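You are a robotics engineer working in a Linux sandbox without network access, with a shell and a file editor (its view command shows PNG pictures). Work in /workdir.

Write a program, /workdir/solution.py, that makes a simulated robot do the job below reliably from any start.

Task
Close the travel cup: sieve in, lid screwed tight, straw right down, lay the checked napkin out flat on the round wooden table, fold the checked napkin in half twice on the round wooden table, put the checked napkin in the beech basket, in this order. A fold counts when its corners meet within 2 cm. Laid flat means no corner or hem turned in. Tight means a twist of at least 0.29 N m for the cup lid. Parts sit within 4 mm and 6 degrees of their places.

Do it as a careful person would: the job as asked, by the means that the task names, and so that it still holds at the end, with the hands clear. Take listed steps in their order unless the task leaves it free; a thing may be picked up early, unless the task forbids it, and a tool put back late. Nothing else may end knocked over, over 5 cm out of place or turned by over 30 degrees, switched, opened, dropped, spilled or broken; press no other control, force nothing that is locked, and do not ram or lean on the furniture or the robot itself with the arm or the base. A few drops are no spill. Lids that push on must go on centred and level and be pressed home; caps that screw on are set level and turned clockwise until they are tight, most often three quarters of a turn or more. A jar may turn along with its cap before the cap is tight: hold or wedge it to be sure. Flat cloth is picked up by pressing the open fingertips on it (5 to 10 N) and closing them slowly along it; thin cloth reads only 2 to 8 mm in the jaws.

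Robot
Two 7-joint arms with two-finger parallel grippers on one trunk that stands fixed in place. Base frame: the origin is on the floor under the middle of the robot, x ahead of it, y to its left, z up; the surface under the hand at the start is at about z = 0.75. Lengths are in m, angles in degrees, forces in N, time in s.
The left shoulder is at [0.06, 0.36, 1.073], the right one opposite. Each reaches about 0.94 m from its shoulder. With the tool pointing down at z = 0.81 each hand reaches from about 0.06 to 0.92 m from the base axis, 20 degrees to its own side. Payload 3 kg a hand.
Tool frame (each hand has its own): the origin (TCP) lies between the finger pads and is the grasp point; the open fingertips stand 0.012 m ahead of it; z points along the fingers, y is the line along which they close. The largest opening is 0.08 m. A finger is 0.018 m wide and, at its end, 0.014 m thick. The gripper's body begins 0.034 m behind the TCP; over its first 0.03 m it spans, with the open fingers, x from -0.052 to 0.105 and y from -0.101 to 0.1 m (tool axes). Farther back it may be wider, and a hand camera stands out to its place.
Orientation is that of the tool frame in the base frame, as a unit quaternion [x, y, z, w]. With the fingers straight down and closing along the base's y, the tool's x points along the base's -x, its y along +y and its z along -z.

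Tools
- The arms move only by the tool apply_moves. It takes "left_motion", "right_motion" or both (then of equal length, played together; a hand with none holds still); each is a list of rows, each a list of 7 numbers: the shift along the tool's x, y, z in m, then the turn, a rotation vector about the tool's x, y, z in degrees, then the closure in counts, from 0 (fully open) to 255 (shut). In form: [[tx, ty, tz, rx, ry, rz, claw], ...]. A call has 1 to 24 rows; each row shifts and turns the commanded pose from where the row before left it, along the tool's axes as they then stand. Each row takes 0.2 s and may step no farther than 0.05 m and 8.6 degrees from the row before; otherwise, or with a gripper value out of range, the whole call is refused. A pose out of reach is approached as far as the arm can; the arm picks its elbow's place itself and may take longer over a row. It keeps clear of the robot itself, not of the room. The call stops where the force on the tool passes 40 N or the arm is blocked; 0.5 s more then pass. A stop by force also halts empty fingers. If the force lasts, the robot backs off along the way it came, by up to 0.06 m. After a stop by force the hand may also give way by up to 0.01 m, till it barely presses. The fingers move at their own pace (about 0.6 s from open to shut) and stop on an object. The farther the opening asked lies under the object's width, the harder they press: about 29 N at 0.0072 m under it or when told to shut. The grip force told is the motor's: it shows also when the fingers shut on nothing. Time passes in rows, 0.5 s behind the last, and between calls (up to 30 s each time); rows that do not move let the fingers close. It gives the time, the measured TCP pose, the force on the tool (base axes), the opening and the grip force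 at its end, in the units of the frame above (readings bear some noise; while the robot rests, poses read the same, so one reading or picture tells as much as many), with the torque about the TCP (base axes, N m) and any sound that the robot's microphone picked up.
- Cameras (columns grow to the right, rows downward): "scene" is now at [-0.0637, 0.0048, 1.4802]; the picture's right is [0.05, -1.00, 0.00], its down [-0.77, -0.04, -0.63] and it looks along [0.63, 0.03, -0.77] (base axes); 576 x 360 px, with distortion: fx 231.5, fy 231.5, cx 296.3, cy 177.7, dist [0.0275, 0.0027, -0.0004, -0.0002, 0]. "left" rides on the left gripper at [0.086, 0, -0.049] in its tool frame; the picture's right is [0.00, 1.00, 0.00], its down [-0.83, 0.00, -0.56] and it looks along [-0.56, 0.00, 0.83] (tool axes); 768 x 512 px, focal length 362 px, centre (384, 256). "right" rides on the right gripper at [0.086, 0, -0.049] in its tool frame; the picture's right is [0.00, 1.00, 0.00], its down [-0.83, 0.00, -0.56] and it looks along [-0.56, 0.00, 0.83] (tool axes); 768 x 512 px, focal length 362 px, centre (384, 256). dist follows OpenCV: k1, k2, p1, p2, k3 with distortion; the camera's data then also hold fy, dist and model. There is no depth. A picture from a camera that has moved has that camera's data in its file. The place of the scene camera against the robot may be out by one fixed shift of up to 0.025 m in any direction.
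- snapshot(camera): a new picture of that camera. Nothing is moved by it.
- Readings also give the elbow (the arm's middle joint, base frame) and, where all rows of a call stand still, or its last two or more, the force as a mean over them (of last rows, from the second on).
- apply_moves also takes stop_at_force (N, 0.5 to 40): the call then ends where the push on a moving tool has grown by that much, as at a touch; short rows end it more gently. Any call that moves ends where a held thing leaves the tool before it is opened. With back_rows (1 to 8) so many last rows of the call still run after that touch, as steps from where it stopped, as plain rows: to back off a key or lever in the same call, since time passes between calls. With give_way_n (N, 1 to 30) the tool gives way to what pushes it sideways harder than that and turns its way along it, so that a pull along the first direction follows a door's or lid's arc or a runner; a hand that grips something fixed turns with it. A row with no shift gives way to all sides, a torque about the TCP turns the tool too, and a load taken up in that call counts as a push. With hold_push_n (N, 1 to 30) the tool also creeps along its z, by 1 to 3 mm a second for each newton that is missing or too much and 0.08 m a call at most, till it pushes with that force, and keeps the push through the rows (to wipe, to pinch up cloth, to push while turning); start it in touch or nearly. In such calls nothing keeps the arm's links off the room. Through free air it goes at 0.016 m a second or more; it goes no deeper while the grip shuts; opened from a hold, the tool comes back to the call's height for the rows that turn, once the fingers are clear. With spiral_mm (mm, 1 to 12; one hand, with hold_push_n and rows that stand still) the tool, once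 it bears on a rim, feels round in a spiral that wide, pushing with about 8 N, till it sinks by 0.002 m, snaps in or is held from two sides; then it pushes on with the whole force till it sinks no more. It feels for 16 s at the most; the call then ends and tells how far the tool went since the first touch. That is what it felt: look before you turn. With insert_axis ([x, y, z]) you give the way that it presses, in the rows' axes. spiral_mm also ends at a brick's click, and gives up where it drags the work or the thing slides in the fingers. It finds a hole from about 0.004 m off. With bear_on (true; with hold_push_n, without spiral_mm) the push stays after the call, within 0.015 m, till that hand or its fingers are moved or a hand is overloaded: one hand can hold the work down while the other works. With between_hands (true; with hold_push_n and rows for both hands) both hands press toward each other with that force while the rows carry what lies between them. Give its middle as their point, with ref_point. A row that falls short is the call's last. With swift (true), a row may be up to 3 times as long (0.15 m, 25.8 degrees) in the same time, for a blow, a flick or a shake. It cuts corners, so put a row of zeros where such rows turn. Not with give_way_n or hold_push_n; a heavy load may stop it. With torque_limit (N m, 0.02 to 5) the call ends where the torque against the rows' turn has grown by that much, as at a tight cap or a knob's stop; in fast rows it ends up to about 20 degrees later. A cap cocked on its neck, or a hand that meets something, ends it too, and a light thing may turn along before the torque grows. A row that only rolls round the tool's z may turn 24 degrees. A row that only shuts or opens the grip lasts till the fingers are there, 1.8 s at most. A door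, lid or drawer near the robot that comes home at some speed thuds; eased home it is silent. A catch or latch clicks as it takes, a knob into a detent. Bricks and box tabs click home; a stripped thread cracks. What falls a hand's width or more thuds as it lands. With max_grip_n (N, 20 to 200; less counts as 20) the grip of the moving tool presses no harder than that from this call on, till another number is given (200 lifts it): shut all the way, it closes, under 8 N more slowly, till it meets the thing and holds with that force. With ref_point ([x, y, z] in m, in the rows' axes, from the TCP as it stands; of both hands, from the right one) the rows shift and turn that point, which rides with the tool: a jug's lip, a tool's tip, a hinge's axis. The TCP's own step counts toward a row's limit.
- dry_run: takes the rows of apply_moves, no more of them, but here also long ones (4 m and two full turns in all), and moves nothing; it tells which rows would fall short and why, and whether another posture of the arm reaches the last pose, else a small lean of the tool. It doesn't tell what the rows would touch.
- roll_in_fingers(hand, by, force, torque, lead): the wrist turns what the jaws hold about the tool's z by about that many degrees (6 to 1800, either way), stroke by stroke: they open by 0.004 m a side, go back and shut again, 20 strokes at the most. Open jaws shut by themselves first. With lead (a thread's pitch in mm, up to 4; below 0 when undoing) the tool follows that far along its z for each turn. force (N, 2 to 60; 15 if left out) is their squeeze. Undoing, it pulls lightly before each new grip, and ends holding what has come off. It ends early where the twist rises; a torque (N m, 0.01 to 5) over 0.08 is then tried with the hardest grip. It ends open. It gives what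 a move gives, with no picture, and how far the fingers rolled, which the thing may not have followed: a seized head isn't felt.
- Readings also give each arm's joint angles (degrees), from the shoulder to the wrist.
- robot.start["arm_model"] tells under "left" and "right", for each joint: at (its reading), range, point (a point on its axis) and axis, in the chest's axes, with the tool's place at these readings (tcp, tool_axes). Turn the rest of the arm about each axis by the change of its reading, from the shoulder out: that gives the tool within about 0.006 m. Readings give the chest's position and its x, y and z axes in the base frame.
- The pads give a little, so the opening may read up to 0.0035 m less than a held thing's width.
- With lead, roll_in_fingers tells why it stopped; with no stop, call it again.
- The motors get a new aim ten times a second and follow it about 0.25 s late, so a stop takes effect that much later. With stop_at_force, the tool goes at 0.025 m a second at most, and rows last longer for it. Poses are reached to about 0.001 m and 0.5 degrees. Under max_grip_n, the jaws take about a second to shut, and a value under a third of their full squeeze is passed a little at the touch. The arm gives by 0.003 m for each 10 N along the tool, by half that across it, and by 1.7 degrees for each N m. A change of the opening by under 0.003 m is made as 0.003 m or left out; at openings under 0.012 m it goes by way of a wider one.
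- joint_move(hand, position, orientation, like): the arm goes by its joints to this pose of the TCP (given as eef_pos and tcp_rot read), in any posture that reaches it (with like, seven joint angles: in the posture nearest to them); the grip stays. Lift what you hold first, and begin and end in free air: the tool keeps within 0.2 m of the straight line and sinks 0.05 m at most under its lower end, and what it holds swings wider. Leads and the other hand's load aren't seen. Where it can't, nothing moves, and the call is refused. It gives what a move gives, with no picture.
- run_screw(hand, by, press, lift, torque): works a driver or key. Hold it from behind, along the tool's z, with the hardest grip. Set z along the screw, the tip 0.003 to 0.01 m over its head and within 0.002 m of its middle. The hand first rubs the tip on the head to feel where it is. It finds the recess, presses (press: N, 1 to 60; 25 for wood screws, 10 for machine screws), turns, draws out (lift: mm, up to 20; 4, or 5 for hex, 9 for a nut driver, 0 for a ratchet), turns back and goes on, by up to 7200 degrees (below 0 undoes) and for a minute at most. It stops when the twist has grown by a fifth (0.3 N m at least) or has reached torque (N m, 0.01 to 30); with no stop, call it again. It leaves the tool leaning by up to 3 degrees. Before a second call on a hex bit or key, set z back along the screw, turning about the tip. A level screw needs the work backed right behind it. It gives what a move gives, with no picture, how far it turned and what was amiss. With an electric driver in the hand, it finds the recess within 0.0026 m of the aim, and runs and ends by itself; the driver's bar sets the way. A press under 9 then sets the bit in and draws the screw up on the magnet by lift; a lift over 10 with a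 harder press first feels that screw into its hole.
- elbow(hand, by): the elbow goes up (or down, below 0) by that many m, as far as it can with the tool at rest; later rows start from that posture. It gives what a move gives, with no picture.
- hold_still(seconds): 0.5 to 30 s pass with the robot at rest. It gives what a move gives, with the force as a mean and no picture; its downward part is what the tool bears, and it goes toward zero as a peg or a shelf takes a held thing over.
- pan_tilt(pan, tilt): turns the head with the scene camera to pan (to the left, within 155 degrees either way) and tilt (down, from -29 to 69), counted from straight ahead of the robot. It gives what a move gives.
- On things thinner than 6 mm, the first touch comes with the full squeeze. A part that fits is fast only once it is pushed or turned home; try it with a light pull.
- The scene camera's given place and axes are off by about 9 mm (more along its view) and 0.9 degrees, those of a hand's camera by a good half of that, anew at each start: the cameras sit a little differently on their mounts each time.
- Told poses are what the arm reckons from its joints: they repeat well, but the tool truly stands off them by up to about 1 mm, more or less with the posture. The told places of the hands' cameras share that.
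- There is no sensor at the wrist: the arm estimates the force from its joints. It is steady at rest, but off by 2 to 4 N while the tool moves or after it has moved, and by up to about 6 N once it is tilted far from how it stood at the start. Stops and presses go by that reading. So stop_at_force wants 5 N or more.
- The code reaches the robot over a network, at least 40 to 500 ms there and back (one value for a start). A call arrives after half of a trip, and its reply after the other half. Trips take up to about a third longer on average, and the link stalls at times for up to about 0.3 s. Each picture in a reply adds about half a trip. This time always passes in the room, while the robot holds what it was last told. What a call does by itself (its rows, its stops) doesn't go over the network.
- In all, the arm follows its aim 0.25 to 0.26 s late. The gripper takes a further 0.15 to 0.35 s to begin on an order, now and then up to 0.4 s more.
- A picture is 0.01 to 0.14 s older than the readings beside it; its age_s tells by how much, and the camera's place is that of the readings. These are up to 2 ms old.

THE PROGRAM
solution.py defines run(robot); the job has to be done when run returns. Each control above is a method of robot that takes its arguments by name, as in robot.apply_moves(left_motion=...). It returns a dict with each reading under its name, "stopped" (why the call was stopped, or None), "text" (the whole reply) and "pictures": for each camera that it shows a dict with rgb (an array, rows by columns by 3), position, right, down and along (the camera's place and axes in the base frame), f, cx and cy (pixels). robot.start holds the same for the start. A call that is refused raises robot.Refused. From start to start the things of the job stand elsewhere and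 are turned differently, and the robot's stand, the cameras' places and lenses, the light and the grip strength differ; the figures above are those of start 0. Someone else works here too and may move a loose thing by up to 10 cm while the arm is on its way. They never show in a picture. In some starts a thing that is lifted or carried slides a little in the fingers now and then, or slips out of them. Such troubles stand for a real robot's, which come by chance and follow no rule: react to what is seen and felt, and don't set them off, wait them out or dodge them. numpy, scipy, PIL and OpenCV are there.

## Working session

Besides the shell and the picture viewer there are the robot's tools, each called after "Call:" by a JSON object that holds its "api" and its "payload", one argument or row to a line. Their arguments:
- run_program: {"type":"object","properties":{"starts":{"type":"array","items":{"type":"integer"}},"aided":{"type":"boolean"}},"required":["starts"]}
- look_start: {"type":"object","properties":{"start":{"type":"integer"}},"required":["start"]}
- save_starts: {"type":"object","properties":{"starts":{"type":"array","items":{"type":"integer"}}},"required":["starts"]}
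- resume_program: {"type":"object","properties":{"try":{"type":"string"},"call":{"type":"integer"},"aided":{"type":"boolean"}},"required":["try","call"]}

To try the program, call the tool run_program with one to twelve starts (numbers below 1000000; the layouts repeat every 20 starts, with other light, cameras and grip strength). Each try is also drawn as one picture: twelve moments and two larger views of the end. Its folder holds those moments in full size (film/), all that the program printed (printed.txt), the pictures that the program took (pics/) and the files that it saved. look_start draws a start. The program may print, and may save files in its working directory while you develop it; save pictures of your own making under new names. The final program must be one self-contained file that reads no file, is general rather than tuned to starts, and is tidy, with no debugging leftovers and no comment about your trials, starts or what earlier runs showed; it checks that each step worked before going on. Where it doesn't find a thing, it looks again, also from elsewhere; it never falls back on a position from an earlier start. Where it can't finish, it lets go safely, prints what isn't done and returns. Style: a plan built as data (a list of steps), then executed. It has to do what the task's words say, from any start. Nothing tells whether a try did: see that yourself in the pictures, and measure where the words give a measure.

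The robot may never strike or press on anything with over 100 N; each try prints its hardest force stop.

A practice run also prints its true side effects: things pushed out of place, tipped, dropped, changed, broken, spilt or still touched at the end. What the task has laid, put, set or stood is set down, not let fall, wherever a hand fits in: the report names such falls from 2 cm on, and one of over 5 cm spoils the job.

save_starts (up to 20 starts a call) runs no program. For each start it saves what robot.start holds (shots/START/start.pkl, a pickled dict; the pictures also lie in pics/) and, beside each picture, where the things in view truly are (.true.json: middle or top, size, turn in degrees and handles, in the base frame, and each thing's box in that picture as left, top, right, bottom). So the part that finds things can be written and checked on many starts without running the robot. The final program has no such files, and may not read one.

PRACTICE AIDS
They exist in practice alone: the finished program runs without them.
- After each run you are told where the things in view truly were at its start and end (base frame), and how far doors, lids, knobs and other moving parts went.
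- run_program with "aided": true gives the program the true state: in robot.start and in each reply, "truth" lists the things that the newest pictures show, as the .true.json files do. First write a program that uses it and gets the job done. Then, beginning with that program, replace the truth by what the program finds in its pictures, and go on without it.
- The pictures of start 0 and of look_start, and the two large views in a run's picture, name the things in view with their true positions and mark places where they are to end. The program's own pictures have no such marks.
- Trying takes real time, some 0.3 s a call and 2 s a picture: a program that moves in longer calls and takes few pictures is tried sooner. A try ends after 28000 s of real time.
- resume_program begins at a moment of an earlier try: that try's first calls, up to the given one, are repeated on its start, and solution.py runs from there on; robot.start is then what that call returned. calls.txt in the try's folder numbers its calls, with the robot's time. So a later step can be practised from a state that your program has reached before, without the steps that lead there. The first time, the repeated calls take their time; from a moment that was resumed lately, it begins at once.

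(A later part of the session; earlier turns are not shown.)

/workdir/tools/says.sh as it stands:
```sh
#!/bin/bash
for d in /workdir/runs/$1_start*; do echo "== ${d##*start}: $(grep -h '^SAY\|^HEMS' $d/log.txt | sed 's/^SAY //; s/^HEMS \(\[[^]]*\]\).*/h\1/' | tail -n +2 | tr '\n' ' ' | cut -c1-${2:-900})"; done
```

Call:
{"api": "run_program", "payload": {
  "starts": [0,1,2,3,4,5,6,8,9,10,14,15],
  "aided": true
}}

```text
start 0: the program ran to its end; ended at 360 s after 187 calls; force stops 0; side effects: none; picture: runs/038_start0/film.png
truly, at the start (base frame, m): travel cup middle [0.611, -0.141, 0.814], turned -90.0 degrees; pip sieve middle [0.708, -0.143, 0.773], turned -90.0 degrees; drinking straw middle [0.711, -0.056, 0.849], turned -90.0 degrees; cup lid middle [0.611, -0.054, 0.774], turned -90.0 degrees; checked napkin middle [0.548, -0.379, 0.767], its own corners [[0.65, -0.32, 0.752], [0.642, -0.41, 0.751], [0.563, -0.534, 0.751], [0.457, -0.339, 0.752]], 32% lying open; round wooden table top [0.833, -0.381, 0.75], turned -90.0 degrees; beech basket inside top [0.651, -0.656, 0.755], turned -90.0 degrees; cup tray middle [0.656, -0.101, 0.772], turned -90.0 degrees
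truly, at the end (base frame, m): travel cup middle [0.611, -0.141, 0.814], turned -90.0 degrees; pip sieve middle [0.708, -0.143, 0.773], turned -90.0 degrees; drinking straw middle [0.711, -0.056, 0.849], turned -90.0 degrees; cup lid middle [0.611, -0.054, 0.774], turned -90.0 degrees; checked napkin middle [0.643, -0.661, 0.758], its own corners [[0.565, -0.745, 0.758], [0.576, -0.728, 0.766], [0.579, -0.728, 0.766], [0.566, -0.744, 0.757]], 26% lying open; round wooden table top [0.833, -0.381, 0.75], turned -90.0 degrees; beech basket inside top [0.651, -0.656, 0.755], turned -90.0 degrees; beech basket middle [0.651, -0.656, 0.77], turned -90.0 degrees; cup tray middle [0.656, -0.101, 0.772], turned -90.0 degrees

start 1: the program ran to its end; ended at 397 s after 198 calls; force stops 0; side effects: none; picture: runs/038_start1/film.png
truly, at the start (base frame, m): travel cup middle [0.661, -0.041, 0.814], turned -90.0 degrees; pip sieve middle [0.758, -0.043, 0.773], turned -90.0 degrees; drinking straw middle [0.761, 0.044, 0.849], turned -90.0 degrees; cup lid middle [0.661, 0.046, 0.774], turned -90.0 degrees; checked napkin middle [0.598, -0.279, 0.767], its own corners [[0.7, -0.22, 0.752], [0.692, -0.31, 0.751], [0.613, -0.434, 0.751], [0.507, -0.239, 0.752]], 32% lying open; round wooden table top [0.883, -0.281, 0.75], turned -90.0 degrees; beech basket inside top [0.701, -0.556, 0.755], turned -90.0 degrees; cup tray middle [0.706, -0.001, 0.772], turned -90.0 degrees
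truly, at the end (base frame, m): travel cup middle [0.661, -0.041, 0.814], turned -90.0 degrees; drinking straw middle [0.761, 0.044, 0.849], turned -90.0 degrees; cup lid middle [0.661, 0.046, 0.774], turned -90.0 degrees; checked napkin middle [0.69, -0.558, 0.758], its own corners [[0.617, -0.643, 0.756], [0.619, -0.629, 0.769], [0.617, -0.627, 0.77], [0.616, -0.639, 0.756]], 26% lying open; round wooden table top [0.883, -0.281, 0.75], turned -90.0 degrees; beech basket inside top [0.701, -0.556, 0.755], turned -90.0 degrees; beech basket middle [0.701, -0.556, 0.77], turned -90.0 degrees; cup tray middle [0.706, -0.001, 0.772], turned -90.0 degrees

start 2: the program ran to its end; ended at 370 s after 191 calls; force stops 0; side effects: none; picture: runs/038_start2/film.png
truly, at the start (base frame, m): travel cup middle [0.611, -0.141, 0.814], turned -90.0 degrees; pip sieve middle [0.708, -0.143, 0.773], turned -90.0 degrees; drinking straw middle [0.711, -0.056, 0.849], turned -90.0 degrees; cup lid middle [0.611, -0.054, 0.774], turned -90.0 degrees; checked napkin middle [0.548, -0.379, 0.767], its own corners [[0.65, -0.32, 0.752], [0.642, -0.41, 0.751], [0.563, -0.534, 0.751], [0.457, -0.339, 0.752]], 32% lying open; round wooden table top [0.833, -0.381, 0.75], turned -90.0 degrees; beech basket inside top [0.651, -0.656, 0.755], turned -90.0 degrees; cup tray middle [0.656, -0.101, 0.772], turned -90.0 degrees
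truly, at the end (base frame, m): travel cup middle [0.611, -0.141, 0.814], turned -90.0 degrees; pip sieve middle [0.708, -0.143, 0.773], turned -90.0 degrees; drinking straw middle [0.711, -0.056, 0.849], turned -90.0 degrees; cup lid middle [0.611, -0.054, 0.774], turned -90.0 degrees; checked napkin middle [0.641, -0.662, 0.758], its own corners [[0.558, -0.746, 0.756], [0.567, -0.729, 0.763], [0.568, -0.727, 0.763], [0.56, -0.743, 0.756]], 27% lying open; round wooden table top [0.833, -0.381, 0.75], turned -90.0 degrees; beech basket inside top [0.651, -0.656, 0.755], turned -90.0 degrees; beech basket middle [0.651, -0.656, 0.77], turned -90.0 degrees; cup tray middle [0.656, -0.101, 0.772], turned -90.0 degrees

start 3: the program ran to its end; ended at 420 s after 189 calls; force stops 0; side effects: none; picture: runs/038_start3/film.png
truly, at the start (base frame, m): travel cup middle [0.611, -0.141, 0.814], turned -90.0 degrees; pip sieve middle [0.708, -0.143, 0.773], turned -90.0 degrees; drinking straw middle [0.711, -0.056, 0.849], turned -90.0 degrees; cup lid middle [0.611, -0.054, 0.774], turned -90.0 degrees; checked napkin middle [0.548, -0.379, 0.767], its own corners [[0.65, -0.32, 0.752], [0.642, -0.41, 0.751], [0.563, -0.534, 0.751], [0.457, -0.339, 0.752]], 32% lying open; round wooden table top [0.833, -0.381, 0.75], turned -90.0 degrees; beech basket inside top [0.651, -0.656, 0.755], turned -90.0 degrees; cup tray middle [0.656, -0.101, 0.772], turned -90.0 degrees
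truly, at the end (base frame, m): travel cup middle [0.611, -0.141, 0.814], turned -90.0 degrees; pip sieve middle [0.708, -0.143, 0.773], turned -90.0 degrees; drinking straw middle [0.711, -0.056, 0.849], turned -90.0 degrees; cup lid middle [0.611, -0.054, 0.774], turned -90.0 degrees; checked napkin middle [0.645, -0.657, 0.758], its own corners [[0.567, -0.734, 0.757], [0.567, -0.734, 0.767], [0.568, -0.735, 0.768], [0.569, -0.733, 0.756]], 27% lying open; round wooden table top [0.833, -0.381, 0.75], turned -90.0 degrees; beech basket inside top [0.651, -0.656, 0.755], turned -90.0 degrees; beech basket middle [0.651, -0.656, 0.77], turned -90.0 degrees; cup tray middle [0.656, -0.101, 0.772], turned -90.0 degrees

start 4: the program ran to its end; ended at 431 s after 189 calls; force stops 0; side effects: none; picture: runs/038_start4/film.png
truly, at the start (base frame, m): travel cup middle [0.611, -0.091, 0.814], turned -90.0 degrees; pip sieve middle [0.708, -0.093, 0.773], turned -90.0 degrees; drinking straw middle [0.711, -0.006, 0.849], turned -90.0 degrees; cup lid middle [0.611, -0.004, 0.774], turned -90.0 degrees; checked napkin middle [0.548, -0.329, 0.767], its own corners [[0.65, -0.27, 0.752], [0.642, -0.36, 0.751], [0.563, -0.484, 0.751], [0.457, -0.289, 0.752]], 32% lying open; round wooden table top [0.833, -0.331, 0.75], turned -90.0 degrees; beech basket inside top [0.651, -0.606, 0.755], turned -90.0 degrees
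truly, at the end (base frame, m): travel cup middle [0.611, -0.091, 0.814], turned -90.0 degrees; drinking straw middle [0.711, -0.006, 0.849], turned -90.0 degrees; cup lid middle [0.611, -0.004, 0.774], turned -90.0 degrees; checked napkin middle [0.638, -0.616, 0.757], its own corners [[0.564, -0.699, 0.757], [0.567, -0.693, 0.761], [0.573, -0.689, 0.761], [0.564, -0.698, 0.756]], 26% lying open; round wooden table top [0.833, -0.331, 0.75], turned -90.0 degrees; beech basket inside top [0.651, -0.606, 0.755], turned -90.0 degrees; beech basket middle [0.651, -0.606, 0.77], turned -90.0 degrees; cup tray middle [0.656, -0.051, 0.772], turned -90.0 degrees

start 5: the program ran to its end; ended at 382 s after 198 calls; force stops 0; side effects: none; picture: runs/038_start5/film.png
truly, at the start (base frame, m): travel cup middle [0.661, -0.191, 0.814], turned -90.0 degrees; pip sieve middle [0.758, -0.193, 0.773], turned -90.0 degrees; drinking straw middle [0.761, -0.106, 0.849], turned -90.0 degrees; cup lid middle [0.661, -0.104, 0.774], turned -90.0 degrees; checked napkin middle [0.598, -0.429, 0.767], its own corners [[0.7, -0.37, 0.752], [0.692, -0.46, 0.751], [0.613, -0.584, 0.751], [0.507, -0.389, 0.752]], 32% lying open; round wooden table top [0.883, -0.431, 0.75], turned -90.0 degrees; beech basket inside top [0.701, -0.706, 0.755], turned -90.0 degrees
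truly, at the end (base frame, m): travel cup middle [0.661, -0.191, 0.814], turned -90.0 degrees; pip sieve middle [0.758, -0.193, 0.773], turned -90.0 degrees; cup lid middle [0.661, -0.104, 0.774], turned -90.0 degrees; checked napkin middle [0.692, -0.711, 0.758], its own corners [[0.613, -0.791, 0.759], [0.625, -0.782, 0.763], [0.624, -0.778, 0.763], [0.615, -0.79, 0.758]], 26% lying open; round wooden table top [0.883, -0.431, 0.75], turned -90.0 degrees; beech basket inside top [0.701, -0.706, 0.755], turned -90.0 degrees; beech basket middle [0.701, -0.706, 0.77], turned -90.0 degrees; cup tray middle [0.706, -0.151, 0.772], turned -90.0 degrees

start 6: the program ran to its end; ended at 387 s after 194 calls; force stops 0; side effects: none; picture: runs/038_start6/film.png
truly, at the start (base frame, m): travel cup middle [0.611, -0.141, 0.814], turned -90.0 degrees; pip sieve middle [0.708, -0.143, 0.773], turned -90.0 degrees; drinking straw middle [0.711, -0.056, 0.849], turned -90.0 degrees; cup lid middle [0.611, -0.054, 0.774], turned -90.0 degrees; checked napkin middle [0.548, -0.379, 0.767], its own corners [[0.65, -0.32, 0.752], [0.642, -0.41, 0.751], [0.563, -0.534, 0.751], [0.457, -0.339, 0.752]], 32% lying open; round wooden table top [0.833, -0.381, 0.75], turned -90.0 degrees; beech basket inside top [0.651, -0.656, 0.755], turned -90.0 degrees; cup tray middle [0.656, -0.101, 0.772], turned -90.0 degrees
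truly, at the end (base frame, m): travel cup middle [0.611, -0.141, 0.814], turned -90.0 degrees; pip sieve middle [0.708, -0.143, 0.773], turned -90.0 degrees; drinking straw middle [0.711, -0.056, 0.849], turned -90.0 degrees; cup lid middle [0.611, -0.054, 0.774], turned -90.0 degrees; checked napkin middle [0.647, -0.66, 0.758], its own corners [[0.564, -0.733, 0.756], [0.564, -0.735, 0.758], [0.573, -0.734, 0.759], [0.57, -0.729, 0.756]], 26% lying open; round wooden table top [0.833, -0.381, 0.75], turned -90.0 degrees; beech basket inside top [0.651, -0.656, 0.755], turned -90.0 degrees; beech basket middle [0.651, -0.656, 0.77], turned -90.0 degrees; cup tray middle [0.656, -0.101, 0.772], turned -90.0 degrees

start 8: the program ran to its end; ended at 119 s after 51 calls; force stops 0; side effects: none; picture: runs/038_start8/film.png
truly, at the start (base frame, m): travel cup middle [0.611, -0.141, 0.814], turned -90.0 degrees; pip sieve middle [0.708, -0.143, 0.773], turned -90.0 degrees; drinking straw middle [0.711, -0.056, 0.849], turned -90.0 degrees; cup lid middle [0.611, -0.054, 0.774], turned -90.0 degrees; checked napkin middle [0.548, -0.379, 0.767], its own corners [[0.65, -0.32, 0.752], [0.642, -0.41, 0.751], [0.563, -0.534, 0.751], [0.457, -0.339, 0.752]], 32% lying open; round wooden table top [0.833, -0.381, 0.75], turned -90.0 degrees; beech basket inside top [0.651, -0.656, 0.755], turned -90.0 degrees; cup tray middle [0.656, -0.101, 0.772], turned -90.0 degrees
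truly, at the end (base frame, m): travel cup middle [0.611, -0.141, 0.814], turned -90.0 degrees; pip sieve middle [0.708, -0.143, 0.773], turned -90.0 degrees; drinking straw middle [0.711, -0.056, 0.849], turned -90.0 degrees; cup lid middle [0.611, -0.054, 0.774], turned -90.0 degrees; checked napkin middle [0.54, -0.342, 0.763], its own corners [[0.648, -0.33, 0.754], [0.647, -0.405, 0.751], [0.517, -0.516, 0.751], [0.447, -0.235, 0.751]], 41% lying open; beech basket middle [0.651, -0.656, 0.77], turned -90.0 degrees; cup tray middle [0.656, -0.101, 0.772], turned -90.0 degrees

start 9: the program ran to its end; ended at 428 s after 194 calls; force stops 0; side effects: none; picture: runs/038_start9/film.png
truly, at the start (base frame, m): travel cup middle [0.661, -0.091, 0.814], turned -90.0 degrees; pip sieve middle [0.758, -0.093, 0.773], turned -90.0 degrees; drinking straw middle [0.761, -0.006, 0.849], turned -90.0 degrees; cup lid middle [0.661, -0.004, 0.774], turned -90.0 degrees; checked napkin middle [0.598, -0.329, 0.767], its own corners [[0.7, -0.27, 0.752], [0.692, -0.36, 0.751], [0.613, -0.484, 0.751], [0.507, -0.289, 0.752]], 32% lying open; round wooden table top [0.883, -0.331, 0.75], turned -90.0 degrees; beech basket inside top [0.701, -0.606, 0.755], turned -90.0 degrees
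truly, at the end (base frame, m): travel cup middle [0.666, -0.089, 0.814], turned -87.0 degrees; drinking straw middle [0.761, -0.006, 0.849], turned -90.0 degrees; cup lid middle [0.661, -0.004, 0.774], turned -90.0 degrees; checked napkin middle [0.689, -0.62, 0.757], its own corners [[0.614, -0.704, 0.757], [0.619, -0.697, 0.763], [0.617, -0.692, 0.762], [0.617, -0.701, 0.756]], 27% lying open; round wooden table top [0.883, -0.331, 0.75], turned -90.0 degrees; beech basket inside top [0.701, -0.606, 0.755], turned -90.0 degrees; beech basket middle [0.701, -0.606, 0.77], turned -90.0 degrees; cup tray middle [0.706, -0.051, 0.772], turned -90.0 degrees

start 10: the program ran to its end; ended at 234 s after 103 calls; force stops 2, the hardest at 40 N; side effects: none; picture: runs/038_start10/film.png
truly, at the start (base frame, m): travel cup middle [0.511, -0.041, 0.814], turned -90.0 degrees; pip sieve middle [0.608, -0.043, 0.773], turned -90.0 degrees; drinking straw middle [0.611, 0.044, 0.849], turned -90.0 degrees; cup lid middle [0.511, 0.046, 0.774], turned -90.0 degrees; checked napkin middle [0.448, -0.279, 0.767], its own corners [[0.55, -0.22, 0.752], [0.542, -0.31, 0.751], [0.463, -0.434, 0.751], [0.357, -0.239, 0.752]], 32% lying open; round wooden table top [0.733, -0.281, 0.75], turned -90.0 degrees; beech basket inside top [0.551, -0.556, 0.755], turned -90.0 degrees; cup tray middle [0.556, -0.001, 0.772], turned -90.0 degrees
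truly, at the end (base frame, m): travel cup middle [0.511, -0.041, 0.814], turned -90.0 degrees; pip sieve middle [0.608, -0.043, 0.773], turned -90.0 degrees; drinking straw middle [0.611, 0.044, 0.849], turned -90.0 degrees; cup lid middle [0.511, 0.046, 0.774], turned -90.0 degrees; checked napkin middle [0.471, -0.32, 0.753], its own corners [[0.635, -0.4, 0.762], [0.302, -0.375, 0.751], [0.306, -0.397, 0.759], [0.624, -0.374, 0.757]], 48% lying open; round wooden table top [0.733, -0.281, 0.75], turned -90.0 degrees; beech basket middle [0.551, -0.556, 0.77], turned -90.0 degrees; cup tray middle [0.556, -0.001, 0.772], turned -90.0 degrees

start 14: the program ran to its end; ended at 451 s after 194 calls; force stops 0; side effects: none; picture: runs/038_start14/film.png
truly, at the start (base frame, m): travel cup middle [0.611, -0.141, 0.814], turned -90.0 degrees; pip sieve middle [0.708, -0.143, 0.773], turned -90.0 degrees; drinking straw middle [0.711, -0.056, 0.849], turned -90.0 degrees; cup lid middle [0.611, -0.054, 0.774], turned -90.0 degrees; checked napkin middle [0.548, -0.379, 0.767], its own corners [[0.65, -0.32, 0.752], [0.642, -0.41, 0.751], [0.563, -0.534, 0.751], [0.457, -0.339, 0.752]], 32% lying open; round wooden table top [0.833, -0.381, 0.75], turned -90.0 degrees; beech basket inside top [0.651, -0.656, 0.755], turned -90.0 degrees; cup tray middle [0.656, -0.101, 0.772], turned -90.0 degrees
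truly, at the end (base frame, m): travel cup middle [0.611, -0.141, 0.814], turned -90.0 degrees; pip sieve middle [0.708, -0.143, 0.773], turned -90.0 degrees; drinking straw middle [0.711, -0.056, 0.849], turned -90.0 degrees; cup lid middle [0.611, -0.054, 0.774], turned -90.0 degrees; checked napkin middle [0.638, -0.662, 0.757], its own corners [[0.568, -0.745, 0.756], [0.567, -0.744, 0.757], [0.57, -0.739, 0.759], [0.569, -0.74, 0.756]], 26% lying open; round wooden table top [0.833, -0.381, 0.75], turned -90.0 degrees; beech basket inside top [0.651, -0.656, 0.755], turned -90.0 degrees; beech basket middle [0.651, -0.656, 0.77], turned -90.0 degrees; cup tray middle [0.656, -0.101, 0.772], turned -90.0 degrees

start 15: the program ran to its end; ended at 434 s after 199 calls; force stops 0; side effects: none; picture: runs/038_start15/film.png
truly, at the start (base frame, m): travel cup middle [0.711, -0.141, 0.814], turned -90.0 degrees; pip sieve middle [0.808, -0.143, 0.773], turned -90.0 degrees; drinking straw middle [0.811, -0.056, 0.849], turned -90.0 degrees; cup lid middle [0.711, -0.054, 0.774], turned -90.0 degrees; checked napkin middle [0.648, -0.379, 0.767], its own corners [[0.75, -0.32, 0.752], [0.742, -0.41, 0.751], [0.663, -0.534, 0.751], [0.557, -0.339, 0.752]], 32% lying open; round wooden table top [0.933, -0.381, 0.75], turned -90.0 degrees; beech basket inside top [0.751, -0.656, 0.755], turned -90.0 degrees; cup tray middle [0.756, -0.101, 0.772], turned -90.0 degrees; blue striped towel middle [0.505, 0.299, 0.619], its own corners [[0.395, 0.35, 0.601], [0.428, 0.234, 0.601], [0.59, 0.3, 0.638], [0.619, 0.356, 0.603]], 25% lying open
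truly, at the end (base frame, m): travel cup middle [0.711, -0.141, 0.814], turned -90.0 degrees; drinking straw middle [0.811, -0.056, 0.849], turned -90.0 degrees; cup lid middle [0.711, -0.054, 0.774], turned -90.0 degrees; checked napkin middle [0.741, -0.661, 0.758], its own corners [[0.663, -0.742, 0.756], [0.668, -0.728, 0.769], [0.665, -0.728, 0.77], [0.662, -0.738, 0.756]], 26% lying open; round wooden table top [0.933, -0.381, 0.75], turned -90.0 degrees; beech basket inside top [0.751, -0.656, 0.755], turned -90.0 degrees; beech basket middle [0.751, -0.656, 0.77], turned -90.0 degrees; cup tray middle [0.756, -0.101, 0.772], turned -90.0 degrees
```

```bash
cd /workdir; tools/says.sh 038 | cut -c1-220 | head -150
```

```text
== 0: undone 0 t 55 FLAT 0.97 [556,-368] F1 [[-7,-6],[-3,-8]] F2 21 [3,-6,0],[-10,3,10],[-8,8,11] 0.767 [632,-434] IN 23 [-1,-1,1],[10,16,9],[13,16,9] 0.772 [566,-744] undone 0 t 360 
== 1: undone 0 t 58 FLAT 0.96 [558,-369] F1 [[-5,-11],[-3,-11]] F2 18 [9,-5,0],[-3,-5,8],[-7,-6,8] 0.766 [608,-428] IN 21 [1,-4,0],[3,10,13],[1,12,14] 0.771 [566,-739] undone 0 t 396 
== 10: undone 0 t 55 FLAT 0.96 [556,-369] CHECK SAYS NO F1 [[-25,-11],[18,3]] Could not fold the napkin twice: the cloth is not in the jaws undone 2 t 234 
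== 14: undone 0 t 67 FLAT 0.97 [556,-368] F1 [[-6,-10],[-4,-8]] F2 11 [7,-6,0],[7,-9,1],[4,-6,3] 0.765 [606,-421] IN 7 [-1,-5,0],[-2,-4,1],[1,1,3] 0.768 [569,-740] undone 0 t 450 
== 15: undone 0 t 62 FLAT 0.98 [544,-368] F1 [[-2,-10],[-5,-9]] F2 16 [7,-1,0],[-3,1,10],[-5,0,10] 0.761 [589,-372] IN 20 [1,-4,0],[6,10,13],[3,10,14] 0.77 [562,-738] undone 0 t 433 
== 2: undone 0 t 56 FLAT 0.97 [555,-369] F1 [[-4,-8],[-1,-9]] F2 20 [6,-4,0],[-12,0,7],[-11,1,7] 0.767 [637,-421] IN 23 [-2,-3,0],[7,14,7],[8,16,7] 0.772 [560,-743] undone 0 t 370 
== 3: undone 0 t 64 FLAT 0.98 [554,-369] F1 [[-5,-6],[0,-9]] F2 15 [4,-5,1],[7,-7,6],[11,-7,7] 0.767 [613,-423] IN 12 [-2,-1,1],[-2,-1,11],[-1,-2,12] 0.771 [569,-733] undone 0 t 419 
== 4: undone 0 t 66 FLAT 0.96 [558,-370] F1 [[-6,-4],[-4,-8]] F2 11 [3,-5,0],[1,-2,3],[-1,5,4] 0.763 [634,-435] IN 14 [0,-1,1],[3,5,5],[9,9,5] 0.77 [564,-748] undone 0 t 430 
== 5: undone 0 t 56 FLAT 0.97 [546,-367] F1 [[-6,-7],[-5,-10]] F2 16 [6,-4,1],[-1,5,5],[-8,4,4] 0.763 [547,-377] IN 17 [-2,-1,1],[10,8,5],[9,12,5] 0.771 [565,-740] undone 0 t 382 
== 6: undone 0 t 58 FLAT 0.97 [556,-368] F1 [[-6,-9],[-4,-8]] F2 15 [6,-7,0],[10,-11,1],[14,-3,2] 0.767 [609,-421] IN 10 [-6,-4,0],[-6,-6,2],[3,-5,3] 0.771 [570,-729] undone 0 t 387 
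== 8: undone 0 t 64 Could not lay the napkin out flat: the cloth is not in the jaws undone 4 t 119 
== 9: undone 0 t 64 FLAT 0.99 [553,-368] F1 [[-9,-6],[-4,-9]] F2 9 [4,-7,0],[2,-2,5],[-4,-5,4] 0.762 [609,-418] IN 13 [-3,-3,1],[2,4,7],[0,9,6] 0.768 [567,-751] undone 0 t 427 
```

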